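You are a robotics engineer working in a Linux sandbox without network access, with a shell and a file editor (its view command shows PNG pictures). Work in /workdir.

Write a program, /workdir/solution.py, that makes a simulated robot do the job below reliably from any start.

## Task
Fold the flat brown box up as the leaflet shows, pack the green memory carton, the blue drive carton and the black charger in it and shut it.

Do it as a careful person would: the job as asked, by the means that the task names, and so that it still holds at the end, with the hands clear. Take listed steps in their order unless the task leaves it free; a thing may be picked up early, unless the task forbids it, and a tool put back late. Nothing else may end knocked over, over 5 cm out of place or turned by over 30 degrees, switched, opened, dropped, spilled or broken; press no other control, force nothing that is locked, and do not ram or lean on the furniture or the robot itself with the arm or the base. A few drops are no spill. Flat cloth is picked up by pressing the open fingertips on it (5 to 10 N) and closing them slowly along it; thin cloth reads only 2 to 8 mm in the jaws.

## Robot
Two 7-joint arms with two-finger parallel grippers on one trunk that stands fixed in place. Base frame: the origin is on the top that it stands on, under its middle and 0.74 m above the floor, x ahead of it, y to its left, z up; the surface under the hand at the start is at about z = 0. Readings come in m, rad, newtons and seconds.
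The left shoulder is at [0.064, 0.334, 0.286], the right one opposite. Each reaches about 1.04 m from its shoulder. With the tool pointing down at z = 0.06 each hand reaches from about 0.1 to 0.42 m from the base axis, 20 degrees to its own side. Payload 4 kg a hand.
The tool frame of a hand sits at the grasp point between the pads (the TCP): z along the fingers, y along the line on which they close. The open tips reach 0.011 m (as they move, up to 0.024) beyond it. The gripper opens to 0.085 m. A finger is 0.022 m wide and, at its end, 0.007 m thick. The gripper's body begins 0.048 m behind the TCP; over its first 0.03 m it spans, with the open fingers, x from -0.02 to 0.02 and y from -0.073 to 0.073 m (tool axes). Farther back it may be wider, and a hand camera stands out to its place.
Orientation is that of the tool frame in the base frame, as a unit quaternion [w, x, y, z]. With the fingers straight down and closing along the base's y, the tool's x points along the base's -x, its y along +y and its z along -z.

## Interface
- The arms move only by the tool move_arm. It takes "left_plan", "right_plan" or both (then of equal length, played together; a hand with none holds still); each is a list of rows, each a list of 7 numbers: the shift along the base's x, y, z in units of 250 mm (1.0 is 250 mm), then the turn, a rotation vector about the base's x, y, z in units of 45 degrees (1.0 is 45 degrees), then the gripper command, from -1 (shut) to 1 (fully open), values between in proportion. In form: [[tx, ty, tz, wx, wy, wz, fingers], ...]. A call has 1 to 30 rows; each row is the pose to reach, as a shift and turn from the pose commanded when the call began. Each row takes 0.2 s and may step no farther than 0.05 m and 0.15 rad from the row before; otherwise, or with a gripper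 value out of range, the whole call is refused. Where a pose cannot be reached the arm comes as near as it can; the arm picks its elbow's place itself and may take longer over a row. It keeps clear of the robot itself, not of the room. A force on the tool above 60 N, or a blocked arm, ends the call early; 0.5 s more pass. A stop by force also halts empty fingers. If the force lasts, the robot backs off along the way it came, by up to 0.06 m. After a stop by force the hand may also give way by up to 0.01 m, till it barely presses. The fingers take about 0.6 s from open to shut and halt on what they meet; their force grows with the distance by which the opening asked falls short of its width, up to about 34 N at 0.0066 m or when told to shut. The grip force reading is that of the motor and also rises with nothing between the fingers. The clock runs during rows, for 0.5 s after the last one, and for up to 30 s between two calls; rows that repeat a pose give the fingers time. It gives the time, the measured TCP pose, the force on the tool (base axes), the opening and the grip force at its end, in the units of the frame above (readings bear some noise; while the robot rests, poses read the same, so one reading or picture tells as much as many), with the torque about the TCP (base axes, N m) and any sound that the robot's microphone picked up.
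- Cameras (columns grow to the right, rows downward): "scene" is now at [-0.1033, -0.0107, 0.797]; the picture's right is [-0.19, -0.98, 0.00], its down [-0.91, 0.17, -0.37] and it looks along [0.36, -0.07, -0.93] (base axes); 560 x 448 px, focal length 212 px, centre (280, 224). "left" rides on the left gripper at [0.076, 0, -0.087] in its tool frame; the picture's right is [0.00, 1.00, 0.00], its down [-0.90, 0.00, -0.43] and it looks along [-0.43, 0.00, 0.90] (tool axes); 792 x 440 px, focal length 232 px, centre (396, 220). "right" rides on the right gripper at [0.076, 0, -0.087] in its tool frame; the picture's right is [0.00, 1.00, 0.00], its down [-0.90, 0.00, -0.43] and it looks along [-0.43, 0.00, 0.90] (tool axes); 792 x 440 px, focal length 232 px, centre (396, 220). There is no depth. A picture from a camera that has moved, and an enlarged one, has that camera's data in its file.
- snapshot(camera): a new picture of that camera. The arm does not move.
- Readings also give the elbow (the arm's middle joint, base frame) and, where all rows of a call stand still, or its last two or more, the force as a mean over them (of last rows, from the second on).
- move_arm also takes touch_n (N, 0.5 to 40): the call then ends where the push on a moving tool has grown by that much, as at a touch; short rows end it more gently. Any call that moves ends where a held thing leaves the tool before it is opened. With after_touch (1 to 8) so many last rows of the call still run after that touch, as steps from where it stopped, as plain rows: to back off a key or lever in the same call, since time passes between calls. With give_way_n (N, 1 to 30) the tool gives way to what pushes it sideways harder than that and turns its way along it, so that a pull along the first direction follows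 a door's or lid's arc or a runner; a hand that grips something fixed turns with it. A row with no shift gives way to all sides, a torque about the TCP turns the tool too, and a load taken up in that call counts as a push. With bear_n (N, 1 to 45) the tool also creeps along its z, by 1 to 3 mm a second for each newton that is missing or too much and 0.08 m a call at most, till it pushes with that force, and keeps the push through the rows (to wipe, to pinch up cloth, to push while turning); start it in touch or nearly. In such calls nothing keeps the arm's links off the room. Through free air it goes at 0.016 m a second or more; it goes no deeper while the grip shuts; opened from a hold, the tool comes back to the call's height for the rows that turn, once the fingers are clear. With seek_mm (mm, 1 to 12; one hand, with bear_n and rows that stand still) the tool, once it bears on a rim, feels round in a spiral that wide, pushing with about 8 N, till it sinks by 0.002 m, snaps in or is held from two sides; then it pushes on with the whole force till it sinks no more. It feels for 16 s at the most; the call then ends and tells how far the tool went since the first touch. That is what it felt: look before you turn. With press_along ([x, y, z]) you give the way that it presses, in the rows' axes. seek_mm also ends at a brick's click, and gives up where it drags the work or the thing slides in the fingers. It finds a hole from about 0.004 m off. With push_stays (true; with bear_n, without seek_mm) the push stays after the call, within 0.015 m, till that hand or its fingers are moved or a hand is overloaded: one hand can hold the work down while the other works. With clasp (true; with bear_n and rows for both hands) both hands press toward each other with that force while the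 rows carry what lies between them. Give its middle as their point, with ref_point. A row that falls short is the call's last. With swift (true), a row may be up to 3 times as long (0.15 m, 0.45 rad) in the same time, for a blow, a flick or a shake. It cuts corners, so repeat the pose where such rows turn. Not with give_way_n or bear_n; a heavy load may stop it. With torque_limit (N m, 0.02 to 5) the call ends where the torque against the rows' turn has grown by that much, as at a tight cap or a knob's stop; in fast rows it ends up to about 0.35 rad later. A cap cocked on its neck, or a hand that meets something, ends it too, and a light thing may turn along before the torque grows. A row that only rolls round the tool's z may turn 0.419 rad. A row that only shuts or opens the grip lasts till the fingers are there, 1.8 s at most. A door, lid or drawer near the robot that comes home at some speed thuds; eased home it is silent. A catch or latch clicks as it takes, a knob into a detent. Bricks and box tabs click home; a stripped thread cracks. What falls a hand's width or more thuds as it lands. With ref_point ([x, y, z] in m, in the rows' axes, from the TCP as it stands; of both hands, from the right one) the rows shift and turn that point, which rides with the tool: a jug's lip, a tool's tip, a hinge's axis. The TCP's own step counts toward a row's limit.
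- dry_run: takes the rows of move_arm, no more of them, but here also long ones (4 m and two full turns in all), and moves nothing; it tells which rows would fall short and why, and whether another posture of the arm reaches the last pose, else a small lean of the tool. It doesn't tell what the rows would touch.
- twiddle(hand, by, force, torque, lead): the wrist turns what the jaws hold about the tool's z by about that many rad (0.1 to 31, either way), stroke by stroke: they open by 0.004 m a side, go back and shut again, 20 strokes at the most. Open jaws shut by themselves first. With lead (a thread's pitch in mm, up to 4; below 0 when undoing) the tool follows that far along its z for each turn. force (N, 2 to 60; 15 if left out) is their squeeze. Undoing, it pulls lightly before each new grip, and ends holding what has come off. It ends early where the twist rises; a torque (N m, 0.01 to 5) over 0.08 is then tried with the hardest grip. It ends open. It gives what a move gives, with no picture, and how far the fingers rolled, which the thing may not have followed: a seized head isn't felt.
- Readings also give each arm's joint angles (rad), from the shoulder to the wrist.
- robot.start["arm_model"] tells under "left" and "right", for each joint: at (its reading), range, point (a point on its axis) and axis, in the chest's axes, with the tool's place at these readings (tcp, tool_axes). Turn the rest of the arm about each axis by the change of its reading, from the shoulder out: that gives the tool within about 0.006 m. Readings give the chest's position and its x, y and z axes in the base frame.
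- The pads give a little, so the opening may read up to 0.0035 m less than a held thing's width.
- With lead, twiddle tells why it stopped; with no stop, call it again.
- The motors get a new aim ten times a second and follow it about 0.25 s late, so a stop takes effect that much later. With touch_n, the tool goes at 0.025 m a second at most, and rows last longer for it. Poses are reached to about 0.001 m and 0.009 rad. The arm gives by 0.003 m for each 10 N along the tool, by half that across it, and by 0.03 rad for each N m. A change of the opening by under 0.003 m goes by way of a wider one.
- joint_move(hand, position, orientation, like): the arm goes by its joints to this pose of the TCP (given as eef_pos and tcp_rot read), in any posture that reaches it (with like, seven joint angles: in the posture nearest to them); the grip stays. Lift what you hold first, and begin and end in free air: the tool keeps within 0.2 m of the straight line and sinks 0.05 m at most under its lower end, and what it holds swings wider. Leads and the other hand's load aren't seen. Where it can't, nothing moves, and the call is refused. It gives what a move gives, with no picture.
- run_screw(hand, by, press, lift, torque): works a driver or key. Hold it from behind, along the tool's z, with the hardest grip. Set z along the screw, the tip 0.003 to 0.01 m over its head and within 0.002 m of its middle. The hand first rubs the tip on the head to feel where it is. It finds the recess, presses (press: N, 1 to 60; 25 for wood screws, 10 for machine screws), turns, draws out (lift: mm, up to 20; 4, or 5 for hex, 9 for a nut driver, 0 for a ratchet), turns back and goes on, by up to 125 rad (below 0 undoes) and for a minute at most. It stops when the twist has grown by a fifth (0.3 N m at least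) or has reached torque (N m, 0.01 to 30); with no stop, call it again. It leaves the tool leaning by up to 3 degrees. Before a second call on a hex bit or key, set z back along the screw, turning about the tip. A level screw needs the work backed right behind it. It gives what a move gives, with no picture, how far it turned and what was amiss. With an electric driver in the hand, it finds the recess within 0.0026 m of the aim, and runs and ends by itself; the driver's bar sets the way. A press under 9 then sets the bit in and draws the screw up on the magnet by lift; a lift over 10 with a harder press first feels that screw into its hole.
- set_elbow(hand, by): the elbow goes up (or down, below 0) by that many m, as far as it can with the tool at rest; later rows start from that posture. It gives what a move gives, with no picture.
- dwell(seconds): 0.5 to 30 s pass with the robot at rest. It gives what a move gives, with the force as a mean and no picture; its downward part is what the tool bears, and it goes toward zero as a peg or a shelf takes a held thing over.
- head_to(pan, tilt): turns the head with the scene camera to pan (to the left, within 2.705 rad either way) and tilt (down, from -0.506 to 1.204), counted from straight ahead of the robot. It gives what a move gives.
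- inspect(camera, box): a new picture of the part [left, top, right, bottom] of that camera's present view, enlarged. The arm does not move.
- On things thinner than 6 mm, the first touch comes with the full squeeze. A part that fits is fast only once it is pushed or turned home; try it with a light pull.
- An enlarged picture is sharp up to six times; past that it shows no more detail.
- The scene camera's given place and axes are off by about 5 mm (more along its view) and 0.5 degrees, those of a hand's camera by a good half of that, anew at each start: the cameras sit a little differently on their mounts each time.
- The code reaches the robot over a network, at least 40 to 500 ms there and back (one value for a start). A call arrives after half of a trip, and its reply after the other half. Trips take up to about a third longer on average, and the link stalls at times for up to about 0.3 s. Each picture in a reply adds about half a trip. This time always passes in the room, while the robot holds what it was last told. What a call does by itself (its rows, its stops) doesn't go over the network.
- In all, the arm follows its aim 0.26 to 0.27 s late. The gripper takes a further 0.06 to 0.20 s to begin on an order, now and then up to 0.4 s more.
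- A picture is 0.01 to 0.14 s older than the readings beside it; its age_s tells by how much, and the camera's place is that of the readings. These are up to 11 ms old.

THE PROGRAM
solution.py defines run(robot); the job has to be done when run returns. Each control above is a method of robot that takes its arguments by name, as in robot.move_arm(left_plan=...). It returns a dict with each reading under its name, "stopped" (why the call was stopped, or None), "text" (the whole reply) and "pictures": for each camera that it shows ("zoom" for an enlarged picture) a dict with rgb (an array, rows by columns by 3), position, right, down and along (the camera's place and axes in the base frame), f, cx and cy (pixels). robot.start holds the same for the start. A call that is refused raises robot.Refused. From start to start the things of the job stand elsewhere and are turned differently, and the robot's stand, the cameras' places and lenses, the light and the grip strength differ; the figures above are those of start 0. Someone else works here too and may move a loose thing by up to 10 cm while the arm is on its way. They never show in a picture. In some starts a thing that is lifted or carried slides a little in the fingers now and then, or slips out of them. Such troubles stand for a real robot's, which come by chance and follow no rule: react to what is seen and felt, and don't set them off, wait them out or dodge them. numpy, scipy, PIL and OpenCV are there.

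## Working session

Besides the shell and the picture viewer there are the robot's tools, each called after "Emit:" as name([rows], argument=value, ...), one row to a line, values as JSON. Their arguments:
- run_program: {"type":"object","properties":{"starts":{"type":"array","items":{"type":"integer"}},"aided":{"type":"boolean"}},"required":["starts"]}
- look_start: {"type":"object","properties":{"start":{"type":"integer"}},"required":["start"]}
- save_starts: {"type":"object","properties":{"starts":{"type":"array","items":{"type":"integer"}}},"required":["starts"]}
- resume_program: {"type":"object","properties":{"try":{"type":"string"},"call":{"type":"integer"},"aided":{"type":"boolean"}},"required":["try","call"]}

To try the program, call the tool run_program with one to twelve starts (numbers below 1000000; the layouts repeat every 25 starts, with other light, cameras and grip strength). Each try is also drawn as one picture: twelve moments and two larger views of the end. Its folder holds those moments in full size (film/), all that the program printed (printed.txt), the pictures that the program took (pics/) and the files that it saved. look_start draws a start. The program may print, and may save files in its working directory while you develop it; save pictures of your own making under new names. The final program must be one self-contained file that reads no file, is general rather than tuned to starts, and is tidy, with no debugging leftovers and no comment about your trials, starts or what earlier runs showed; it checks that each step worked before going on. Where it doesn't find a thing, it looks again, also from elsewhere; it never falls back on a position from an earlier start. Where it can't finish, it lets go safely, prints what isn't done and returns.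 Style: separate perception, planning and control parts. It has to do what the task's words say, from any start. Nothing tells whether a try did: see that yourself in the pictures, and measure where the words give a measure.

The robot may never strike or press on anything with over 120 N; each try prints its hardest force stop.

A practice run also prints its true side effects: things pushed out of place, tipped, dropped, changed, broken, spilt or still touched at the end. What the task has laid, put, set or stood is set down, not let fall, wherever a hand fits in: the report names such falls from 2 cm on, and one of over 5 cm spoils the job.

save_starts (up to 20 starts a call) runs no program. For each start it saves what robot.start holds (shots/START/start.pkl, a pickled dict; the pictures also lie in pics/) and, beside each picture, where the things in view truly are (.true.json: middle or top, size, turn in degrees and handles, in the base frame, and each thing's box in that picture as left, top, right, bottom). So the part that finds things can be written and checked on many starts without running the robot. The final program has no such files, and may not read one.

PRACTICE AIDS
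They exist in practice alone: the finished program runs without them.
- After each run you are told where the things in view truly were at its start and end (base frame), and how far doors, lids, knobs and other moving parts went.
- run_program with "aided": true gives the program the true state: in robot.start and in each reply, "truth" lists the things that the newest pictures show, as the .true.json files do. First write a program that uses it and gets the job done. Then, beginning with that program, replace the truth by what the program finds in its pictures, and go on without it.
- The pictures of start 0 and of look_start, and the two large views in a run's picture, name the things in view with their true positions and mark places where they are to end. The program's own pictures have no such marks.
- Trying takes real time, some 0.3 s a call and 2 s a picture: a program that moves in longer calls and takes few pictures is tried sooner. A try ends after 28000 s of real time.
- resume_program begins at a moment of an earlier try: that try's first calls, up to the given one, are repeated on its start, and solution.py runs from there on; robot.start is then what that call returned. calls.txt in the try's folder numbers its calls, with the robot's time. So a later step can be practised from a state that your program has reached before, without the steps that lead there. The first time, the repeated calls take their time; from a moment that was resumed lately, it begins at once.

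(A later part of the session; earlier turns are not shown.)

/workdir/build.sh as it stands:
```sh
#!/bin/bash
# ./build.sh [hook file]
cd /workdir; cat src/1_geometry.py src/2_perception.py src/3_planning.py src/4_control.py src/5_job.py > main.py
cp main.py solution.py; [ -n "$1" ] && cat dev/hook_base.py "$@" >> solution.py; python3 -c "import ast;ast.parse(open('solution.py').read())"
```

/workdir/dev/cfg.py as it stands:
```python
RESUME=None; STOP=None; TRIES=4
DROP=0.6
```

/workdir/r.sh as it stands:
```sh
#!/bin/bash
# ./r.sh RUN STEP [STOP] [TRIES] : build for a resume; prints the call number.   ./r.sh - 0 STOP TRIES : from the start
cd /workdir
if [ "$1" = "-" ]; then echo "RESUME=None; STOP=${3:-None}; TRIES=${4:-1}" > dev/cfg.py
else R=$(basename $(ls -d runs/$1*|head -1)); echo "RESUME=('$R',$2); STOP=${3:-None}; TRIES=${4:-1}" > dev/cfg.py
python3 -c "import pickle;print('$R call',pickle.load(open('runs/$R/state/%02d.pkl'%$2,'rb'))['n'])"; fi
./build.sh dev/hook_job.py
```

```bash
cd /workdir; sed -n 1,330p src/5_job.py
```

```text
# ======================================================================================================
# The job
# ======================================================================================================

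SIDES = [side_name(side, 'side') for side in (-1, 1)]
WINGS = [side_name(side, 'lid wing') for side in (-1, 1)]
FRONT = ['front wall', 'wall top', 'inner wall']
MOST_SECONDS = 2400


class Job:
    """The steps of the leaflet, each with its check. A step that fails is tried again from a fresh look."""

    def __init__(self, robot):
        self.arms = Arms(robot)
        self.cameras = self.window = self.walls = self.box = None
        self.views, self.looked_after = [], None
        self.lies, self.packed, self.fallen = {}, set(), {}
        self.failed_grasps = []
        self.latched = False

    def steps(self):
        steps = [('look round', self.face_the_room, ()),
                 ('find the flat box', self.survey, ()),
                 ('clear the bench', self.clear_the_way, ())]
        steps += [(f'fold up the {side_name(side, "side")}', self.fold_side, (side,)) for side in (1, -1)]
        steps += [(f'fold in the {ear_name(side, end)}', self.fold_ear, (side, end))
                  for side in (1, -1) for end in (-1, 1)]
        steps += [('raise the front wall', self.raise_front, ()),
                  ('roll the inner wall over and latch it', self.latch_front, ()),
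                  ('fold up the back wall', self.fold_back_wall, ())]
        steps += [(f'fold the {name}', self.fold_lid_part, (name,)) for name in (*WINGS[::-1], 'lid flap')]
        steps += [('stand the box on its base', self.stand_tray, ())]
        steps += [(f'pack the {item.name}', self.pack, (item,)) for item in ITEMS]
        return steps + [('shut the lid', self.shut_lid, ())]

    def attempt(self, title, step, arguments, tries=6):
        """Returns whether the step got done."""
        for _ in range(tries):
            try:
                step(*arguments)
                return True
            except (Trouble, ValueError, ArithmeticError, cv2.error) as trouble:
                print(f'{title}: {trouble}')
                self.let_go()
            if self.arms.reading['time_s'] > MOST_SECONDS:
                break
        return False

    def run(self):
        steps = self.steps()
        while steps and self.attempt(*steps[0]):
            steps.pop(0)
        if steps:
            print('Not done: ' + '; '.join(title for title, _, _ in steps) + '.')
        else:
            print('The box is folded, packed and shut.')

    # ---- looking

    def safe_height(self):
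        top = self.box.outline_points()[:, 2].max() if self.box else 0.15
        return max(top + 0.05, 0.10)

    def view(self, camera):
        return self.cameras.view(camera, self.arms.picture(camera))

    def overview(self):
        return self.cameras.view('scene', self.arms.picture('scene', self.window))

    def look(self, *free):
        """From the rest poses, find the box's place and the named angles anew."""
        self.arms.go_to_rest(self.safe_height())
        self.views = [self.overview()] + [self.view(hand) for hand in HANDS]
        self.box = track_box(self.views, self.box, free)
        self.looked_after = self.arms.moves

    def fresh_look(self, *free):
        """Look, unless nothing has been moved since the last look."""
        if self.looked_after != self.arms.moves:
            self.look(*free)

    def confirm_box(self, *hands):
        """Check that the box still lies where the plan has it."""
        seen = next(box_guesses([self.overview()] + [self.view(hand) for hand in hands], self.box, ()))
        distance, turned = seen.place.strays(self.box.place)
        if distance > 5 or turned > 2.5:
            raise Trouble('the box has moved')

    def require(self, name, least, most=120):
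        if not least <= self.box.angle(name) <= most:
            raise Trouble(f'the {name} stands at {self.box.angle(name):.0f} degrees')

    def face_the_room(self):
        """Aim the head at the work. The front of the box needs room on the right: if that is scarce, mirror all."""
        self.arms.go_to_rest(0.0)
        self.arms.call('head_to', pan=0.0, tilt=1.15)
        picture = self.arms.picture('scene')
        view = plain_view('scene', picture, bench_colour([picture]))
        right_end, left_end = bench_ends(view)
        if left_end + right_end > 0.02:
            self.arms = Arms(Mirror(self.arms.robot, self.arms.reading))
            right_end, left_end = -left_end, -right_end
        self.window, self.walls = work_window(view), wall_balls((right_end, left_end))

    def survey(self):
        """Find the blank, and calibrate the cameras on it from several sides."""
        arms = self.arms
        arms.go_to_rest(0.0)
        pictures = [('scene', arms.picture('scene', self.window))] + [(hand, arms.picture(hand)) for hand in HANDS]
        for hand in HANDS:
            arms.travel(**{hand: viewpoints(hand)[:1]})
            pictures.append((hand, arms.picture(hand)))
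            arms.go_to_rest(0.0)
        self.cameras = Cameras(pictures)
        self.box = self.cameras.blank
        self.views, self.looked_after = [self.cameras.view(*pair) for pair in pictures], arms.moves

    def locate(self, item):
        """Find the item in the last views, or else from other viewpoints."""
        lie = find_item(self.views[:1], item, CARD)
        if not lie or not lies_in_tray(lie, self.box.place):
            lie = find_item(self.views, item)
        if self.fallen.get(item):
            lie = find_fallen_item(self.fallen[item], item, self.views) or lie
        elif item in self.fallen and not lie:
            lie = find_fallen_item(self.views, item)
        for index, hand in itertools.product((2, 1, 0), HANDS):
            if not lie:
                self.arms.travel(**{hand: [viewpoints(hand)[index].at_least(self.safe_height())]})
                self.views.append(self.view(hand))
                self.arms.go_to_rest(self.safe_height())
                lie = find_item(self.views[-1:], item)
                if not lie and item in self.fallen:
                    lie = find_fallen_item(self.views[-1:], item, self.views[:-1])
        if not lie:
            raise Trouble(f'the {item.name} is nowhere to be seen')
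        self.lies[item] = lie
        return lie

    def look_closely(self, hand, item):
        """The item's lie by the hand's camera, which is over it. A view that shows it elsewhere is kept."""
        lie, view = self.lies[item], self.view(hand)
        seen = find_item([view], item, min(lie.floor, CARD))
        if not seen or not seen.named_like(lie).agrees_with(lie):
            seen = find_fallen_item([view], item, self.views)
        if not seen or not seen.named_like(lie).agrees_with(lie):
            self.fallen[item] = [view] if seen else []
            raise Trouble(f'the {item.name} does not lie as it did')
        return seen.named_like(lie)

    # ---- letting go

    def let_go(self):
        """Open what is gripped, back off along the fingers and go to rest."""
        arms, self.looked_after = self.arms, None
        for hand in HANDS:
            try:
                arms.take_bearings(hand)
                if arms.aim[hand].pos[2] < 0.2:
                    if arms.gap(hand) > 0.001:
                        arms.grip(hand, arms.gap(hand) + 0.016)
                    arms.move(hand, arms.aim[hand].backed(0.05), step=0.02)
                    arms.take_bearings(hand)
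            except Trouble as trouble:
                print(f'letting go: {trouble}')
        try:
            arms.go_to_rest(self.safe_height())
        except Trouble as trouble:
            print(f'letting go: {trouble}')

    # ---- moving the items

    def plan_move(self, item, goals, depth):
        """The grasp and goal with which to take the item from where it was seen to one of the goals."""
        def fixed(in_tray):
            return np.concatenate([self.walls, card_balls(self.box, in_tray)])

        lie = self.lies[item]
        in_tray = lies_in_tray(lie, self.box.place)
        others = [item_balls(other, at) for other, at in self.lies.items() if other is not item and not in_tray]
        return plan_transfer(item, lie, np.concatenate([fixed(in_tray), *others]), goals, fixed(True), depth,
                             self.failed_grasps)

    def transfer(self, grasp, goal):
        """Pick an item up and set it down at the goal; if that fails, put it back."""
        arms, hand, item = self.arms, grasp.hand, grasp.item
        height = carry_height(self.box, self.lies[item], goal)
        self.take(grasp)
        self.fallen[item] = []
        origin = arms.aim[hand]
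        try:
            self.set_down(hand, grasp.setting_down(goal, 0), height)
        except Trouble:
            if arms.is_carrying(hand):
                self.set_down(hand, origin.opened(item.width / 1000), height)
            raise
        del self.fallen[item]
        self.lies[item] = goal

    def take(self, grasp):
        """Look at the item from close by, and grip it. The grasp counts as failed until the item is held."""
        arms, hand, item = self.arms, grasp.hand, grasp.item
        planned = grasp.pose(self.lies[item], 36)
        self.failed_grasps.append(planned)
        arms.come_over(hand, planned.raised(0.06), self.safe_height())
        lie = self.look_closely(hand, item)
        in_tray = lies_in_tray(lie, self.box.place)
        around = grasp.pose(lie, TRAY_PLAY if in_tray and lie.is_flat else BENCH_PLAY)
        arms.move(hand, around.shifted(lie.tipping.apply(UP) * (0.045 if in_tray else grasp.depth / 1000 + 0.012)))
        if arms.move(hand, around, step=0.005, touch_n=5):
            raise Trouble(f'the fingers came down on something by the {item.name}')
        arms.grip(hand, 0.0)
        if abs(1000 * arms.gap(hand) - item.width + 1.5) > 4:
            raise Trouble(f'the {item.name} is not square in the fingers')
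        self.failed_grasps.clear()

    def set_down(self, hand, pose, height):
        """Carry the held item over the pose, lower it till it touches, and let it go."""
        arms, holding = self.arms, pose.opened(0.0)
        arms.travel(**{hand: [arms.aim[hand].at_least(pose.pos[2] + height), holding.raised(height),
                              holding.raised(min(height, 0.058))]})
        if not arms.is_carrying(hand):
            raise Trouble('the item has slipped out of the fingers')
        arms.move(hand, holding.raised(-0.008), step=0.005, touch_n=3)
        if arms.aim[hand].pos[2] > pose.pos[2] + 0.016:
            raise Trouble('the item came down on something')
        arms.grip(hand, pose.gap + RELEASE_PLAY / 1000)
        arms.lift(hand, 0.06)

    def park(self, item):
        bench = BenchMap(self.views, self.box, self.lies, item)
        goals = {hand: parking_places(bench, item, self.lies[item], hand) for hand in HANDS}
        self.transfer(*self.plan_move(item, goals, depth=item.height - 4))

    def clear_the_way(self):
        """Park every item that lies where the box or the hands will need room."""
        for _ in range(2 * len(ITEMS)):
            self.fresh_look()
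            blocking = [item for item in ITEMS
                        if item not in self.packed and is_in_the_way(item, self.locate(item), self.box)]
            if not blocking:
                return
            self.park(max(blocking, key=lambda item: self.lies[item].x + 0.5 * abs(self.lies[item].y)))
        raise Trouble('items still lie in the way')

    def is_in_slot(self, item):
        """Goes by the view from above where it can: from the sides, the walls hide a part of the item."""
        seen = (find_item(self.views[:1], item, CARD) or find_item(self.views[1:], item, CARD)
                or find_fallen_item(self.views, item))
        return bool(seen) and lies_in_slot(item, seen, self.box.place)

    def put_in_slot(self, item):
        self.bring_box(LID_STATION, slack=40)
        self.locate(item)
        x, y, _ = self.box.place.point(item.slot, SLOT_Y)
        goals = dict.fromkeys(HANDS, [(0.0, Lie(x, y, self.box.place.yaw, CARD))])
        try:
            plan = self.plan_move(item, goals, PACKING_DEPTH)
        except Trouble:
            self.park(item)
            raise
        self.transfer(*plan)
        self.look('back wall', 'lid')
        if not self.is_in_slot(item):
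            self.fallen[item] = []
            raise Trouble(f'the {item.name} does not lie in its place')

    def pack(self, item):
        """Set the item down in its slot, and again any earlier one that has left its own.

        An item that has fallen is taken up and set down properly, by way of the bench if it lies on the box.
        """
        self.fresh_look('back wall', 'lid')
        for other in list(self.fallen):
            if not lies_free(self.locate(other), self.box):
                self.park(other)
                self.look('back wall', 'lid')
        for other in ITEMS[:ITEMS.index(item) + 1]:
            if other in self.fallen or not self.is_in_slot(other):
                self.put_in_slot(other)
            self.packed.add(other)

    # ---- moving the box

    def slide_blank(self, goal):
        """Take the flat blank between the two hands, by its edges, and slide it to the goal."""
        arms, places = self.arms, places_between(self.box.place, goal, pitch=3)
        edges = plan_clasp(places)
        arms.travel(**{hand: [edges[hand](places[0], 10).raised(0.08)] for hand in HANDS})
        self.confirm_box(*HANDS)
        for place, off, up, step in ((places[0], 10, 0.01, 0.045), (places[0], 10, 0, 0.004), (places[0], -2.5, 0, 0.004)):
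            arms.play({hand: straight_path(arms.aim[hand], [edges[hand](place, off).raised(up)], step, 8) for hand in HANDS})
        arms.play({hand: [edges[hand](place, -2.5) for place in places] for hand in HANDS})
        arms.play({hand: [edges[hand](goal, off) for off in (1, 5, 9)] for hand in HANDS})
        self.box = replace(self.box, place=goal)

    def slide_by_pinch(self, hand, path, goal):
        """Pinch a standing wall at the first pose of the path and slide the box along it."""
        arms, jaws = self.arms, path[0].opened(0.04)
        arms.come_over(hand, jaws.raised(0.06), self.safe_height())
        self.confirm_box(OTHER[hand])
        if arms.move(hand, jaws, step=0.005, touch_n=6):
            raise Trouble('the fingers came down on the wall')
        arms.grip(hand, 0.0)
        arms.move(hand, *path[1:])
        arms.grip(hand, 0.04)
        arms.lift(hand, 0.06)
        self.box = replace(self.box, place=goal)

    def is_at(self, station, slack=12):
        distance, turned = self.box.place.strays(station)
        return distance < slack and turned < slack / 2

    def bring_box(self, station, slack=12):
        """Bring the part-folded box to the station, by a wall that already stands."""
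        for _ in range(3):
            if self.is_at(station, slack):
                return
            self.clear_the_way()
            start = self.box.place
            swing = wrap(station.yaw - start.yaw)
            places = places_between(start, station, swing % 360 if swing < -120 else swing)
            if self.latched and abs(swing) < 30:
                hand, path = 'right', [front_jaws(place, RIM_MIDDLE, 22, 0, 0.0) for place in places]
            else:
                hand, path = plan_carry(self.box, 1, places)
            self.slide_by_pinch(hand, path, station)
```

```bash
cd /workdir; sed -n 331,700p src/5_job.py; cat dev/hook_base.py dev/hook_job.py
```

```text
            self.look(*[name for name in SIDES if self.box.angle(name) > 45 and not self.latched])
        raise Trouble('the box did not follow the hand')

    def bring_blank(self):
        for _ in range(4):
            self.clear_the_way()
            station = SIDES_STATION if sin(self.box.place.yaw) > 0 else TURNING_STATION
            if self.is_at(station):
                return
            self.slide_blank(station)
        raise Trouble('the blank did not follow the hands')

    # ---- folding

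    def hold(self, hand, pose, force):
        self.arms.press(hand, pose, force, self.safe_height())
        self.confirm_box(OTHER[hand])

    def wedge(self, hand, pusher, length, force, angle=0.0):
        """Push the fingers against the free edge of a panel; returns the radius at which they push with the force."""
        arms, low = self.arms, max((length - 10) * sin(angle) - 4, -2.2)
        arms.come_over(hand, pusher.at(length + 8, low + 7), self.safe_height())
        arms.move(hand, pusher.at(length + 8, low), step=0.003)
        radius = length - 5.5
        while radius > length - 17:
            arms.move(hand, pusher.at(radius * cos(angle), low), step=0.003)
            load = arms.steady_force(hand)
            push = load @ pusher.out - 0.25 * max(load[2], 0)
            radius -= min(4, (force - push) / ARM_STIFFNESS)
            if push > 0.7 * force:
                return radius
        if angle < 5:
            raise Trouble('the fingers did not meet the edge of the card')
        return length - 10

    def fold_panel(self, hand, pusher, name, length, force, top, seconds):
        """Swing a panel that lies on the bench up and past upright, and hold it there so that the crease sets."""
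        arms, start = self.arms, max(self.box.angle(name), 0.0)
        radius = self.wedge(hand, pusher, length, force, start)
        near = min(radius, length - 8)

        def arc(angle):
            return pusher.behind(angle, np.interp(angle, (55, 90), (radius, near)))

        rising = [pusher.wedging(angle, radius) for angle in (2, 4, 7, 10, 14, 18, 22, 26, 30, 35, 40, 45, 50, 55)
                  if angle > start]
        arms.move(hand, *rising, *map(arc, np.linspace(max(start, 60), top, 16)))
        arms.wait(seconds)
        arms.move(hand, *map(arc, np.linspace(top, 50, 9)))
        arms.lift(hand, 0.06)
        arms.lift(OTHER[hand], 0.06)
        self.box = self.box.folded({name: top - 60})
        self.look(name)

    def fold_side(self, side):
        name = side_name(side, 'side')
        self.fresh_look(name)
        if side < 0:
            self.bring_box(SIDES_STATION)
        else:
            self.bring_blank()
        if self.box.angle(name) < 74:
            hand, pusher, hold = plan_side_fold(self.box.place, side)
            self.hold(OTHER[hand], hold, 35)
            self.fold_panel(hand, pusher, name, SIDE_LENGTH, force=15, top=140, seconds=10)
        self.require(name, 70)

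    def fold_ear(self, side, end):
        arms, name, top = self.arms, ear_name(side, end), 150
        self.fresh_look(name)
        self.require(side_name(side, 'side'), 55)
        self.bring_box(SIDES_STATION, slack=20)
        hand, at, hold = plan_ear_fold(self.box, side, end, top)
        self.hold(OTHER[hand], hold, 20)
        arms.come_over(hand, at(-35), self.safe_height())
        arms.move(hand, *map(at, np.linspace(-28, top, 20)))
        arms.wait(5)
        arms.move(hand, *map(at, np.linspace(top, 55, 10)))
        arms.lift(hand, 0.07)
        arms.lift(OTHER[hand], 0.07)
        self.box = self.box.folded({name: 85})
        self.look(name, side_name(side, 'side'))
        self.require(name, 45)

    def hold_base(self):
        place = self.box.place
        rot = attitude(place.axis(0, 1), (place.axis(1, 0), 8), (place.axis(0, 1), 28))
        self.hold('left', tips_on(place.point(35, 28, CARD), rot), 35)

    def raise_front(self):
        """Curl the tip of the front up, scoop it into the jaws and lift it about the front crease."""
        arms = self.arms
        self.fresh_look(*FRONT)
        self.bring_box(FRONT_STATION)
        if self.box.angle('front wall') > 35:
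            return
        place = self.box.place
        self.hold_base()
        pusher = Pusher(place.point(0, -115.3), place.axis(0, -1), FRONT_LEAN)
        radius = self.wedge('right', pusher, 46.2, 9.5, min(sum(map(self.box.angle, FRONT)), 20))
        arms.move('right', *(pusher.wedging(angle, radius + min(angle / 20, 1)) for angle in np.linspace(3, 55, 18)),
                  *(pusher.behind(angle, 39) for angle in (62, 68, 74)))
        arms.wait(2)
        arms.move('right', pusher.at(58, 38), pusher.at(58, 70), step=0.01)

        def jaws(wall, tilt, gap, back=0.0):
            y, z = -WALL_CREASE - 48.8 * cos(wall), CARD / 2 + 48.8 * sin(wall)
            return front_jaws(place, y - 24.5 * sin(tilt) - back, z + 24.5 * cos(tilt), tilt, gap)

        arms.travel(right=[jaws(0, 38, 0.044, back=42).raised(0.06)])
        arms.move('right', jaws(0, 38, 0.044, back=42), step=0.015)
        if arms.move('right', jaws(0, 38, 0.044), step=0.005, touch_n=8):
            raise Trouble('the edge of the card did not go into the jaws')
        arms.grip('right', 0.0)
        arms.move('right', *(jaws(wall, 38 * (1 - wall / 85), 0.0) for wall in np.linspace(0, 97, 22)))
        arms.wait(6)
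        arms.move('right', *(jaws(wall, min(90 - wall, 25), 0.0) for wall in np.linspace(95, 55, 8)))
        arms.grip('right', 0.03)
        arms.move('right', arms.aim['right'].backed(0.05))
        arms.lift('left', 0.06)
        self.box = self.box.folded({'front wall': 52, 'wall top': 10, 'inner wall': 10})
        self.look(*FRONT)
        self.require('front wall', 35)

    def crease_wall_top(self):
        """Stand the front wall up and press the wall top flat. Close to its crease, the push bends only that one."""
        arms, pusher = self.arms, Pusher(self.box.place.point(0, 0), self.box.place.axis(0, -1), FRONT_LEAN)
        arms.come_over('right', pusher.at(135, 46, 22), self.safe_height())
        arms.move('right', pusher.at(100, 48, 22), pusher.at(72, 56, 14), step=0.01)
        bend = ((62, 57, 10), (57, 54, 4), (54, 49, -2), (53, 44, -6), (53, 41.5, -6))
        arms.move('right', *(pusher.at(*way) for way in bend), step=0.003, swing=3)
        arms.wait(4)
        arms.move('right', pusher.at(60, 60), pusher.at(85, 80), pusher.at(120, 100), pusher.at(140, 100), step=0.012)

    def roll_inner_wall(self):
        """One pad stands the front wall up while the other rolls the inner wall down."""
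        arms, place, gap = self.arms, self.box.place, 0.04
        arms.come_over('right', outer_pad(place, -140, 29, 48, gap), self.safe_height())
        walls = [(-WALL_CREASE - 36 * cos(wall) - 1.5 * sin(wall), 1.5 + 36 * sin(wall) - 1.5 * cos(wall), 48)
                 for wall in (55, 75, 91)]
        roll = [(-110, 29, 48), *walls] + [(-67, z, tilt) for z, tilt in
                                           ((36, 30), (36, 15), (36, 5), (27, 5), (20, 3), (14, 0), (8, 0))]
        arms.move('right', *(outer_pad(place, *way, gap) for way in roll), step=0.005, swing=4)
        self.box = self.box.folded(dict.fromkeys(FRONT + SIDES + [ear_name(side, -1) for side in (-1, 1)], 90))

    def squeeze_front(self):
        """Squeeze the two walls together. Pulling up and rocking lets the tabs slide over the base to their slots;
        pushing down then dips them in, so that they stay when the fingers open."""
        arms, place = self.arms, self.box.place

        def squeezing(z, gap, tilt=0):
            return outer_pad(place, -67, z, tilt, gap).opened(0.0)

        for z, gap in ((8, 0.03), (13, 0.03), (13, 0.022), (16, 0.022)):
            arms.move('right', outer_pad(place, -67, z, 0, gap), step=0.006)
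        if arms.gap('right') > 0.04:
            raise Trouble('the inner wall has slipped up between the fingers')
        arms.move('right', outer_pad(place, -67, 16, 0, 0.014), step=0.006)
        for z, gap in ((18, 0.014), (20, 0.01), (22, 0.01)):
            arms.move('right', squeezing(z, gap), step=0.006)
        for _ in range(5):
            if arms.gap('right') > 0.0099:
                arms.move('right', *(squeezing(22, 0.01, tilt) for tilt in (-7, 5, 0)), swing=3)
        if arms.gap('right') > 0.012:
            raise Trouble('the inner wall did not come up against the front wall')
        for z in range(16, 0, -2):
            if arms.force('right')[2] < 16:
                arms.move('right', squeezing(z, 0.01), step=0.003)
        arms.wait(2)
        arms.grip('right', 0.03)
        arms.lift('right', 0.06)

    def press_wall_top(self):
        arms, place = self.arms, self.box.place
        arms.come_over('right', front_jaws(place, RIM_MIDDLE, 66, 0, 0.0), 0.08)
        for z in np.arange(50, 31, -2):
            if arms.force('right')[2] < 31:
                arms.move('right', front_jaws(place, RIM_MIDDLE, z, 0, 0.0), step=0.003)
        arms.lift('right', 0.04)

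    def latch_front(self):
        self.raise_front()
        self.hold_base()
        if self.box.angle('front wall') < 82:
            self.crease_wall_top()
            self.roll_inner_wall()
        else:
            self.arms.come_over('right', outer_pad(self.box.place, -75, 12, 0, 0.036), self.safe_height())
        self.squeeze_front()
        self.press_wall_top()
        self.arms.lift('left', 0.06)
        self.look('front wall')
        if self.arms.sounds.count('click') < 2:
            raise Trouble('the tabs did not click home')
        self.require('front wall', 84)
        self.latched = True

    def hold_lid(self, hand, spot, rot, force):
        """Press the lid to the bench; once the back wall is creased, that tips the tray up."""
        self.box = replace(self.box, tipped=True)
        self.hold(hand, tips_on(self.box.place.point(*spot, CARD), rot), force)

    def pinch_tray(self, tipped_by):
        arms, jaws = self.arms, tray_pinch(self.box.place, tipped_by, 0.04)
        arms.come_over('right', jaws.backed(0.06), self.safe_height())
        arms.move('right', jaws, step=0.015)
        arms.grip('right', 0.0)

    def release_tray(self):
        self.arms.grip('right', 0.04)
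        self.arms.move('right', self.arms.aim['right'].backed(0.055))

    def fold_back_wall(self):
        """With the lid held down, roll the tray up about the back crease. It stays tipped, the lid on the bench."""
        arms = self.arms
        self.fresh_look('back wall')
        if self.box.tipped and self.box.angle('back wall') > 30:
            return
        if self.box.angle('back wall') < 10:
            self.bring_box(LID_STATION)
        place, tipped_by = self.box.place, self.box.angle('back wall')
        self.hold_lid('left', (-75, 212), attitude(place.axis(0, 1)), 25)
        self.pinch_tray(tipped_by)
        arms.move('right', *(tray_pinch(place, angle, 0.0) for angle in np.linspace(tipped_by, 96, 15)))
        arms.wait(8)
        arms.move('right', *(tray_pinch(place, angle, 0.0) for angle in np.linspace(90, 50, 7)))
        self.release_tray()
        arms.lift('left', 0.06)
        self.box = self.box.folded({'back wall': 43})
        self.look('back wall')
        if not self.box.tipped:
            raise Trouble('the tray has fallen back')
        self.require('back wall', 28)

    def fold_lid_part(self, name):
        self.fresh_look(name)
        place = self.box.place
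        right, back = place.axis(1, 0), place.axis(0, 1)
        hand, pusher, spot, rot = {
            WINGS[1]: ('right', Pusher(place.point(WING_CREASE, 186), right), (-40, 200), attitude(-back, (back, 10))),
            WINGS[0]: ('left', Pusher(place.point(-WING_CREASE, 195), -right, camera=-1), (50, 185),
                       attitude(right, (right, 20), (back, -12))),
            'lid flap': ('left', Pusher(place.point(0, FLAP_CREASE), back, -12), (20, 150),
                         attitude(right, (right, 12), (back, -10)))}[name]
        length, force, top, least, most = ((FLAP_LENGTH, 15, 117, 45, 80) if name == 'lid flap'
                                           else (WING_LENGTH, 13, 158, 82, 110))
        if self.box.angle(name) < least:
            self.hold_lid(OTHER[hand], spot, rot, 35)
            self.fold_panel(hand, pusher, name, length, force, top, seconds=6)
        self.require(name, least, most)

    def stand_tray(self):
        self.fresh_look('back wall')
        if self.box.tipped:
            tipped_by = self.box.angle('back wall')
            self.pinch_tray(tipped_by)
            self.arms.move('right', *(tray_pinch(self.box.place, angle, 0.0) for angle in np.linspace(tipped_by, 0, 9)))
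            self.release_tray()
            self.box = replace(self.box, tipped=False)
            self.look('back wall', 'lid')
        if self.box.tipped:
            raise Trouble('the tray has tipped up again')

    def shut_lid(self):
        """The left hand swings the lid over; the right holds the rim, then steers the flap in behind it."""
        arms = self.arms
        self.fresh_look('back wall', 'lid')
        self.bring_box(LID_STATION, slack=30)
        place, wall, lid = self.box.place, self.box.angle('back wall'), self.box.angle('lid')
        right, back = place.axis(1, 0), place.axis(0, 1)
        guide, upright = Pusher(place.point(5, 0), -back, 12), max(lid, 33)
        if lid < 25:
            self.hold('right', tips_on(place.point(10, -68, RIM_HEIGHT), attitude(right, (right, 17), (back, -25))), 15)
        arms.come_over('left', behind_lid(place, wall, lid).shifted(0.025 * back), self.safe_height())
        arms.move('left', behind_lid(place, wall, lid), step=0.008)
        arms.move('left', *(behind_lid(place, angle, lid) for angle in np.linspace(wall, 90, 14)),
                  *(behind_lid(place, 90, angle) for angle in np.linspace(lid, upright, 8)))
        if lid < 25:
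            arms.move('right', arms.aim['right'].raised(0.02), arms.aim['right'].raised(0.02).shifted(-0.06 * back))
            arms.take_bearings('right')
        arms.travel(right=[guide.at(125, 90, 12), guide.at(105, 54, 12)])
        arms.move('left', *(behind_lid(place, 90, angle) for angle in np.linspace(upright, max(upright, 50), 4)))
        arms.move('left', *(behind_lid(place, 90, angle, 62) for angle in np.linspace(max(upright, 50), 75, 11)), step=0.005)
        for out, angle in ((80, 75), (74, 75), (68, 74), (62, 73), (57, 73), (53, 73), (53, 76), (53, 80), (53, 84)):
            arms.play({'right': straight_path(arms.aim['right'], [guide.at(out, 54, 12)], 0.003, 8),
                       'left': [behind_lid(place, 90, angle, 62)]})
        arms.move('right', guide.at(80, 58, 12), guide.at(120, 100, 12), step=0.01)
        arms.move('left', *(behind_lid(place, 90, angle, 62) for angle in (88, 92, 96)), step=0.002)
        arms.wait(8)
        arms.move('left', arms.aim['left'].raised(0.02), step=0.004)
        self.box = self.box.folded({'back wall': 90, 'lid': 90, 'lid flap': 87})
        self.look('back wall', 'lid')
        self.require('back wall', 84)
        self.require('lid', 84)


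def run(robot):
    Job(robot).run()


# ---------------- dev hooks
import pickle, os, time, sys
np.set_printoptions(precision=3,suppress=True,linewidth=200)
class Watchdog(BaseException): pass
class Spy:
    def __init__(s,robot):
        s._r=robot; s.t0=time.time(); s.start=robot.start; s.Refused=robot.Refused; s.n=0; s.T={}; s.k=0; s.old={}; s.step=''
        s.note(robot.start)
    def note(s,r):
        if 'left_eef_pos' in r: s.last=r
        for t in r.get('truth',[]) or []: s.T[t['name'].replace('flat brown box ','')]=t
    def __getattr__(s,name):
        def f(**kw):
            s.n+=1
            if s.n>1800 or s.last['time_s']>2100 or time.time()-s.t0>2700: raise Watchdog()
            r=getattr(s._r,name)(**kw); s.note(r)
            if 'left_eef_pos' in r:
                fr=sys._getframe(1); names=[]
                while fr:
                    if isinstance(fr.f_locals.get('self'),Job): names.append('%s:%d'%(fr.f_code.co_name,fr.f_lineno))
                    fr=fr.f_back
                hs=[h for h in HANDS if h+'_plan' in kw] or HANDS; t=s.T.get('flat brown box',{})
                open('log.txt','a').write('%d %s %s '%(s.n,name[:4],names[0] if names else '')+' '.join('%s%s F%s g%.1f'%(h[0],np.round(1000*np.array(r[h+'_eef_pos'])).astype(int).tolist(),np.round(r[h+'_ft_force']).astype(int).tolist(),1000*r[h+'_finger_gap']) for h in hs).replace(', ',',')+' %s %s'%((r['stopped'] or '')[:70],r.get('heard') or '')+' | %s %s '%(t.get('centre','')[:2],t.get('yaw'))+' '.join('%s=%.0f'%(''.join(w[0] for w in n.split()),v['now']) for n,v in s.T.items() if 'now' in v and n in PANELS and abs(v['now']-s.old.get(n,0))>1.5 and not(s.step[:4]=='roll' and n in FRONT))+s.tab(r,hs)+'\n')
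                s.old.update({n:v['now'] for n,v in s.T.items() if 'now' in v and abs(v['now']-s.old.get(n,0))>1.5})
            if name in('snapshot','inspect'):
                p=list(r['pictures'].values())[0]; q={k:v for k,v in p.items() if k!='rgb'}
                q['png']=cv2.imencode('.png',p['rgb'])[1]; q['camera']=kw['camera']; q['truth']=dict(s.T); q['step']=s.step; q['call']=s.n
                q['hands']={h:(s.last[h+'_eef_pos'],s.last[h+'_tcp_rot'],s.last[h+'_finger_gap']) for h in HANDS}
                os.makedirs('v',exist_ok=True); pickle.dump(q,open('v/%04d.pkl'%s.n,'wb'))
            return r
        return f
    def tab(s,r,hs):
        if s.step[:4]!='roll' or 'wall top' not in s.T: return ''
        fw,wt,iw=[s.T[k]['now'] for k in FRONT]
        return ' <%.1f %.1f %.1f tab %.1f,%.1f> ff%.0f'%(fw,wt,iw,-66.4-45.3*cos(fw)-7.1*cos(fw+wt)-46.2*cos(fw+wt+iw),1.5+45.3*sin(fw)+7.1*sin(fw+wt)+46.2*sin(fw+wt+iw),max(r[h+'_finger_force'] for h in hs))
    def tag(s,state,free):
        pickle.dump((state,free,dict(s.T)),open('v/%04d.look'%s.n,'wb'))

RESUME=None
STOP=None
ABS=False
DROP=0
exec(open('/workdir/dev/cfg.py').read())
def truth_box(spy,mir):
    T=spy.T; t=T.get('flat brown box')
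    if not t: return None,{}
    pl=Place(t['centre'][0],-t['centre'][1] if mir else t['centre'][1],180-t['yaw'] if mir else t['yaw'])
    sw=lambda n: n.replace('left','#').replace('right','left').replace('#','right') if mir else n
    return pl,{sw(n):v['now'] for n,v in T.items() if 'now' in v and sw(n) in PANELS},t.get('tilt',0)
def ab(n): return ''.join(w[0] for w in n.split())
def report(j,spy,free=()):
    mir=isinstance(j.arms.robot,Mirror); r=truth_box(spy,mir); b=j.box
    o='  #%d look (%.0f,%.0f,%.1f)'%(spy.n,b.place.x*1000,b.place.y*1000,b.place.yaw)
    if r[0]:
        if not b.tipped: o+=' err %.1f,%.1f,%.1f'%(1000*(b.place.x-r[0].x),1000*(b.place.y-r[0].y),wrap(b.place.yaw-r[0].yaw))
        o+=''.join(' %s %.0f/%.0f'%(ab(n),b.angle(n),r[1].get(n,np.nan)) for n in PANELS if n in free or abs(b.angle(n)-r[1].get(n,b.angle(n)))>9)
        if r[2]: o+=' tilt %s'%r[2]
    else: o+=''.join(' %s %.0f'%(ab(n),b.angle(n)) for n in free)
    open('looks.txt','a').write(o+'\n'); open('log.txt','a').write(o+'\n')
def dump_state(j):
    b=j.box; c=j.cameras
    d={k:v for k,v in vars(j).items() if k not in('arms','box','cameras','views','lies','looked_after','packed','fallen','failed_grasps')}
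    return dict(mir=isinstance(j.arms.robot,Mirror),sounds=j.arms.sounds,gaps={h:j.arms.aim[h].gap for h in HANDS},rest=d,
      box=b and (b.place.x,b.place.y,b.place.yaw,b.angles,b.tipped),cam=c and (c.bench,c.errors),
      places={i.name:(p.x,p.y,p.yaw) for i,p in j.lies.items()})
def load_state(j,spy,s):
    if s['mir']: j.arms=Arms(Mirror(spy,spy.start))
    j.arms.sounds=s['sounds']; vars(j).update(s['rest'])
    for h in HANDS: j.arms.aim[h]=j.arms.aim[h].opened(s['gaps'][h])
    if s['box']: j.box=Box(Place(*s['box'][:3]),*s['box'][3:])
    if s['cam']: j.cameras=Cameras.__new__(Cameras); j.cameras.bench,j.cameras.errors=s['cam']
    j.lies={i:Lie(*s['places'][i.name]) for i in ITEMS if i.name in s['places']}
def run(robot):
    import traceback
    spy=Spy(robot); j=Job(spy); first=0
    if RESUME:
        s=pickle.load(open('/workdir/runs/%s/state/%02d.pkl'%RESUME,'rb')); load_state(j,spy,s); first=RESUME[1]; spy.n=s['n']; spy.T=s['T']
    look=Job.look
    def spy_look(self,*free,**kw):
        r=look(self,*free,**kw); report(self,spy,free); spy.tag(dump_state(self),free); return r
    Job.look=spy_look
    rest=Arms.go_to_rest
    def abs_rest(self,height):
        away=[h for h in HANDS if np.linalg.norm(self.aim[h].pos-rest_pose(h).pos)>0.005]; rest(self,height)
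        for h in away:
            pose=rest_pose(h); x,y,z,w=pose.rot.as_quat().tolist()
            self.call('joint_move',hand=h,position=pose.pos.tolist(),orientation=[w,x,y,z],like=list(map(float,self.reading[h+'_joint angles']))); self.take_bearings(h)
    if ABS: Arms.go_to_rest=abs_rest
    sd=Job.set_down; dropped=set(); rng=np.random.default_rng(int(1e6*abs(spy.start['left_eef_pos'][1]))+int(1e6*abs(spy.start['right_eef_pos'][0])))
    def drop(self,hand,pose,height):
        if DROP and spy.step[:4]=='pack' and spy.step not in dropped and rng.random()<DROP:
            dropped.add(spy.step); a=self.arms; h=pose.opened(0.0); top=a.aim[hand].at_least(pose.pos[2]+height)
            path=travel_path(hand,a.aim[hand],a.reading[hand+'_joint angles'][6],[top,h.raised(height)])
            near=[k for k,q in enumerate(path) if np.linalg.norm(q.pos[:2]-pose.pos[:2])<(0.27 if height>0.1 else 0.12)]
            k=rng.choice(near); a.play({hand:path[:k+1]}); at=np.round(self.box.place.to_own(a.aim[hand].pos)); a.grip(hand,pose.gap+0.012); a.wait(1.5); self.overview()
            t=spy.T[spy.step[9:]]; c=np.array(t['centre'])*(1,-1 if isinstance(a.robot,Mirror) else 1,1)
            print('DROP',spy.step[9:14],at,'->',np.round(self.box.place.to_own(c)),t['yaw'],t.get('tilt'),'#%d'%spy.n)
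            raise Trouble('forced')
        return sd(self,hand,pose,height)
    Job.set_down=drop
    os.makedirs('state',exist_ok=True); t0=time.time()
    steps=j.steps()
    for k,(title,step,args) in enumerate(steps):
        if k<first: continue
        j.arms.wait(0.5)
        pickle.dump({**dump_state(j),'n':spy.n,'T':spy.T},open('state/%02d.pkl'%k,'wb'))
        spy.step=title; 
        for f in('looks.txt','log.txt'): open(f,'a').write('[%d] #%d t%.0f r%.0f %s\n'%(k,spy.n,spy.last['time_s'],time.time()-t0,title))
        if STOP is not None and k>=STOP: return
        try:
            if not j.attempt(title,step,args,*([TRIES] if TRIES else [])): print('FAILED at',k); return
        except BaseException: print(traceback.format_exc()[-900:]); return
        if k==1: report(j,spy)
    print('DONE t%.0f r%.0f'%(spy.last['time_s'],time.time()-t0),{ab(n):v['now'] for n,v in spy.T.items() if n in('lid','back wall','lid flap','inner wall')})
```

```bash
cd /workdir; ./r.sh - 0 None 6; echo "DROP=0.5" >> dev/cfg.py; cat dev/cfg.py
```

```text
RESUME=None; STOP=None; TRIES=6
DROP=0.5
```

Emit:
run_program(starts=[102,112,114,116,117,119,121,122,123,124], aided=true)

```text
start 102: the program ran to its end; ended at 712 s after 369 calls; force stops 0; side effects: none; picture: runs/064_start102/film.png
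truly, at the start (base frame, m): flat brown box middle [0.181, 0.152, 0.002], turned 93.0 degrees; green memory carton middle [0.194, -0.069, 0.009], turned 22.0 degrees; flat brown box inside top [0.179, 0.151, 0.003], turned 93.0 degrees; blue drive carton middle [0.041, -0.128, 0.009], turned -160.0 degrees; black charger middle [0.224, 0.357, 0.012], turned -81.0 degrees; flat brown box left front ear middle [0.278, 0.032, 0.002], turned to -0.0 degrees (shut 90.0, open 0.0); flat brown box inner wall middle [0.321, 0.158, 0.002], turned to 0.0 degrees (shut 90.0, open 0.0); flat brown box wall top middle [0.296, 0.157, 0.002], turned to -0.0 degrees (shut 90.0, open 0.0); flat brown box front wall middle [0.27, 0.156, 0.002], turned to -0.0 degrees (shut 90.0, open 0.0); flat brown box left side middle [0.187, 0.028, 0.002], turned to 0.0 degrees (shut 90.0, open 0.0); flat brown box left back ear middle [0.098, 0.023, 0.002], turned to 0.0 degrees (shut 90.0, open 0.0); flat brown box right front ear middle [0.266, 0.28, 0.002], turned to -0.0 degrees (shut 90.0, open 0.0); flat brown box back wall middle [0.092, 0.147, 0.002], turned to -0.0 degrees (shut 90.0, open 0.0)
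truly, at the end (base frame, m): flat brown box middle [0.247, -0.123, 0.002], turned 0.0 degrees; green memory carton middle [0.281, -0.376, 0.009], turned -90.0 degrees; flat brown box inside top [0.247, -0.121, 0.003], turned 0.0 degrees; blue drive carton middle [0.3, -0.445, 0.009], turned 91.0 degrees; black charger middle [0.282, 0.379, 0.012], turned -90.0 degrees; flat brown box wall top middle [0.247, -0.186, 0.047], turned to 81.8 degrees (shut 90.0, open 0.0); flat brown box front wall middle [0.247, -0.189, 0.024], turned to 89.4 degrees (shut 90.0, open 0.0); flat brown box inner wall middle [0.247, -0.182, 0.025], turned to 97.2 degrees (shut 90.0, open 0.0); flat brown box right side middle [0.349, -0.123, 0.024], turned to 88.7 degrees (shut 90.0, open 0.0); flat brown box lid flap middle [0.248, 0.127, 0.032], turned to 0.6 degrees (shut 90.0, open 0.0); flat brown box right back ear middle [0.324, -0.056, 0.025], turned to 82.9 degrees (shut 90.0, open 0.0); flat brown box right lid wing middle [0.361, 0.052, 0.016], turned to 1.1 degrees (shut 90.0, open 0.0); flat brown box lid middle [0.248, 0.049, 0.015], turned to 12.3 degrees (shut 90.0, open 0.0); flat brown box left side middle [0.146, -0.123, 0.024], turned to 89.1 degrees (shut 90.0, open 0.0); screw rack middle [0.19, -0.455, 0.007], turned 90.0 degrees; flat brown box back wall middle [0.247, -0.033, 0.002], turned to 0.0 degrees (shut 90.0, open 0.0)
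truly, parts that move: flat brown box left front ear turns from 90 (shut) to 0 (open) degrees: -0 at the start, -3.9 to 149 on the way, 89.6 at the end; flat brown box inner wall turns from 90 (shut) to 0 (open) degrees: 0 at the start, -6.5 to 107.7 on the way, 97.2 at the end; flat brown box wall top turns from 90 (shut) to 0 (open) degrees: -0 at the start, -0 to 98.2 on the way, 81.8 at the end; flat brown box front wall turns from 90 (shut) to 0 (open) degrees: -0 at the start, -0.2 to 96.5 on the way, 89.4 at the end; flat brown box left side turns from 90 (shut) to 0 (open) degrees: 0 at the start, 0 to 136.3 on the way, 89.1 at the end; flat brown box left back ear turns from 90 (shut) to 0 (open) degrees: 0 at the start, -3.8 to 150.4 on the way, 85.7 at the end; flat brown box right front ear turns from 90 (shut) to 0 (open) degrees: -0 at the start, -2.3 to 145.9 on the way, 89.6 at the end; flat brown box back wall turns from 90 (shut) to 0 (open) degrees: -0 at the start, -6.5 to 33.1 on the way, 0 at the end
roll the inner wall over and latch it: the inner wall has slipped up between the fingers
fold up the back wall: the back wall stands at -0 degrees
fold up the back wall: the box has moved
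fold up the back wall: the box has moved
fold up the back wall: the box has moved
fold up the back wall: the box has moved
fold up the back wall: the box has moved
FAILED at 11

start 112: the program ran to its end; ended at 299 s after 154 calls; force stops 0; side effects: none; picture: runs/064_start112/film.png
truly, at the start (base frame, m): flat brown box middle [0.213, 0.012, 0.002], turned 103.0 degrees; green memory carton middle [0.285, -0.314, 0.009], turned -96.0 degrees; flat brown box inside top [0.211, 0.012, 0.003], turned 103.0 degrees; blue drive carton middle [-0.006, -0.224, 0.009], turned -120.0 degrees; black charger middle [0.32, 0.247, 0.012], turned 25.0 degrees; flat brown box inner wall middle [0.35, 0.044, 0.002], turned to 0.0 degrees (shut 90.0, open 0.0); flat brown box wall top middle [0.325, 0.038, 0.002], turned to -0.0 degrees (shut 90.0, open 0.0); flat brown box front wall middle [0.3, 0.032, 0.002], turned to -0.0 degrees (shut 90.0, open 0.0); flat brown box right front ear middle [0.275, 0.153, 0.002], turned to -0.0 degrees (shut 90.0, open 0.0); flat brown box left front ear middle [0.33, -0.088, 0.002], turned to -0.0 degrees (shut 90.0, open 0.0); flat brown box right side middle [0.185, 0.133, 0.002], turned to 0.0 degrees (shut 90.0, open 0.0); flat brown box left side middle [0.241, -0.109, 0.002], turned to 0.0 degrees (shut 90.0, open 0.0); flat brown box back wall middle [0.126, -0.008, 0.002], turned to -0.0 degrees (shut 90.0, open 0.0); flat brown box right back ear middle [0.099, 0.113, 0.002], turned to 0.0 degrees (shut 90.0, open 0.0)
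truly, at the end (base frame, m): flat brown box middle [0.213, 0.012, 0.002], turned 103.0 degrees; green memory carton middle [0.299, -0.376, 0.009], turned -90.0 degrees; flat brown box inside top [0.211, 0.012, 0.003], turned 103.0 degrees; blue drive carton middle [0.043, -0.284, 0.009], turned -119.0 degrees; black charger middle [0.302, 0.307, 0.012], turned 90.0 degrees; flat brown box right front ear middle [0.275, 0.153, 0.002], turned to -0.0 degrees (shut 90.0, open 0.0); flat brown box left front ear middle [0.33, -0.088, 0.002], turned to -0.0 degrees (shut 90.0, open 0.0); flat brown box left side middle [0.241, -0.109, 0.002], turned to 0.0 degrees (shut 90.0, open 0.0); flat brown box right side middle [0.185, 0.133, 0.002], turned to 0.0 degrees (shut 90.0, open 0.0); flat brown box inner wall middle [0.35, 0.044, 0.002], turned to 0.0 degrees (shut 90.0, open 0.0); flat brown box wall top middle [0.325, 0.038, 0.002], turned to -0.0 degrees (shut 90.0, open 0.0); flat brown box front wall middle [0.3, 0.032, 0.002], turned to -0.0 degrees (shut 90.0, open 0.0); flat brown box left back ear middle [0.155, -0.129, 0.002], turned to 0.0 degrees (shut 90.0, open 0.0); flat brown box right back ear middle [0.099, 0.113, 0.002], turned to 0.0 degrees (shut 90.0, open 0.0); flat brown box left lid wing middle [0.067, -0.138, 0.002], turned to 0.0 degrees (shut 90.0, open 0.0); flat brown box back wall middle [0.126, -0.008, 0.002], turned to -0.0 degrees (shut 90.0, open 0.0)
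truly, parts that move: flat brown box inner wall turns from 90 (shut) to 0 (open) degrees: 0 at the start, 0 to 0 on the way, 0 at the end; flat brown box wall top turns from 90 (shut) to 0 (open) degrees: -0 at the start, -0 to -0 on the way, -0 at the end; flat brown box front wall turns from 90 (shut) to 0 (open) degrees: -0 at the start, -0 to -0 on the way, -0 at the end; flat brown box right front ear turns from 90 (shut) to 0 (open) degrees: -0 at the start, -0 to -0 on the way, -0 at the end; flat brown box left front ear turns from 90 (shut) to 0 (open) degrees: -0 at the start, -0 to -0 on the way, -0 at the end; flat brown box right side turns from 90 (shut) to 0 (open) degrees: 0 at the start, 0 to 0 on the way, 0 at the end; flat brown box left side turns from 90 (shut) to 0 (open) degrees: 0 at the start, 0 to 0 on the way, 0 at the end; flat brown box back wall turns from 90 (shut) to 0 (open) degrees: -0 at the start, -0 to -0 on the way, -0 at the end
clear the bench: the blue drive carton is not square in the fingers
clear the bench: the blue drive carton is nowhere to be seen
clear the bench: the blue drive carton is nowhere to be seen
clear the bench: the blue drive carton is nowhere to be seen
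clear the bench: the blue drive carton is nowhere to be seen
clear the bench: the blue drive carton is nowhere to be seen
FAILED at 2

start 114: the program ran to its end; ended at 859 s after 427 calls; force stops 0; side effects: none; picture: runs/064_start114/film.png
truly, at the start (base frame, m): flat brown box middle [0.272, -0.079, 0.002], turned 107.0 degrees; green memory carton middle [0.312, -0.386, 0.009], turned -157.0 degrees; flat brown box inside top [0.271, -0.079, 0.003], turned 107.0 degrees; blue drive carton middle [0.193, -0.363, 0.009], turned -112.0 degrees; black charger middle [0.165, 0.221, 0.012], turned -81.0 degrees; flat brown box inner wall middle [0.407, -0.038, 0.002], turned to -0.0 degrees (shut 90.0, open 0.0); flat brown box wall top middle [0.383, -0.045, 0.002], turned to -0.0 degrees (shut 90.0, open 0.0); flat brown box front wall middle [0.358, -0.053, 0.002], turned to -0.0 degrees (shut 90.0, open 0.0); flat brown box left front ear middle [0.396, -0.171, 0.002], turned to -0.0 degrees (shut 90.0, open 0.0); screw rack middle [0.24, -0.605, 0.007], turned 90.0 degrees; small screwdriver middle [0.12, -0.589, 0.076], turned 90.0 degrees; flat brown box right front ear middle [0.324, 0.067, 0.002], turned to -0.0 degrees (shut 90.0, open 0.0); flat brown box left side middle [0.309, -0.198, 0.002], turned to 0.0 degrees (shut 90.0, open 0.0)
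truly, at the end (base frame, m): flat brown box middle [0.245, -0.112, 0.002], turned -3.0 degrees; green memory carton middle [0.3, -0.378, 0.009], turned -90.0 degrees; flat brown box inside top [0.245, -0.11, 0.003], turned -3.0 degrees; blue drive carton middle [0.294, -0.447, 0.009], turned -90.0 degrees; black charger middle [0.304, 0.357, 0.012], turned -90.0 degrees; flat brown box lid flap middle [0.256, 0.101, 0.114], turned to 0.3 degrees (shut 90.0, open 0.0); flat brown box wall top middle [0.242, -0.175, 0.048], turned to 72.0 degrees (shut 90.0, open 0.0); flat brown box front wall middle [0.242, -0.178, 0.024], turned to 89.7 degrees (shut 90.0, open 0.0); flat brown box inner wall middle [0.242, -0.171, 0.027], turned to 106.7 degrees (shut 90.0, open 0.0); flat brown box right side middle [0.347, -0.117, 0.024], turned to 89.4 degrees (shut 90.0, open 0.0); flat brown box right lid wing middle [0.367, 0.037, 0.064], turned to 1.3 degrees (shut 90.0, open 0.0); flat brown box lid middle [0.253, 0.042, 0.062], turned to 15.3 degrees (shut 90.0, open 0.0); flat brown box right back ear middle [0.325, -0.051, 0.024], turned to 87.5 degrees (shut 90.0, open 0.0); flat brown box left side middle [0.143, -0.106, 0.024], turned to 89.1 degrees (shut 90.0, open 0.0); flat brown box back wall middle [0.25, -0.025, 0.011], turned to 25.8 degrees (shut 90.0, open 0.0); flat brown box left lid wing middle [0.14, 0.05, 0.064], turned to 1.0 degrees (shut 90.0, open 0.0)
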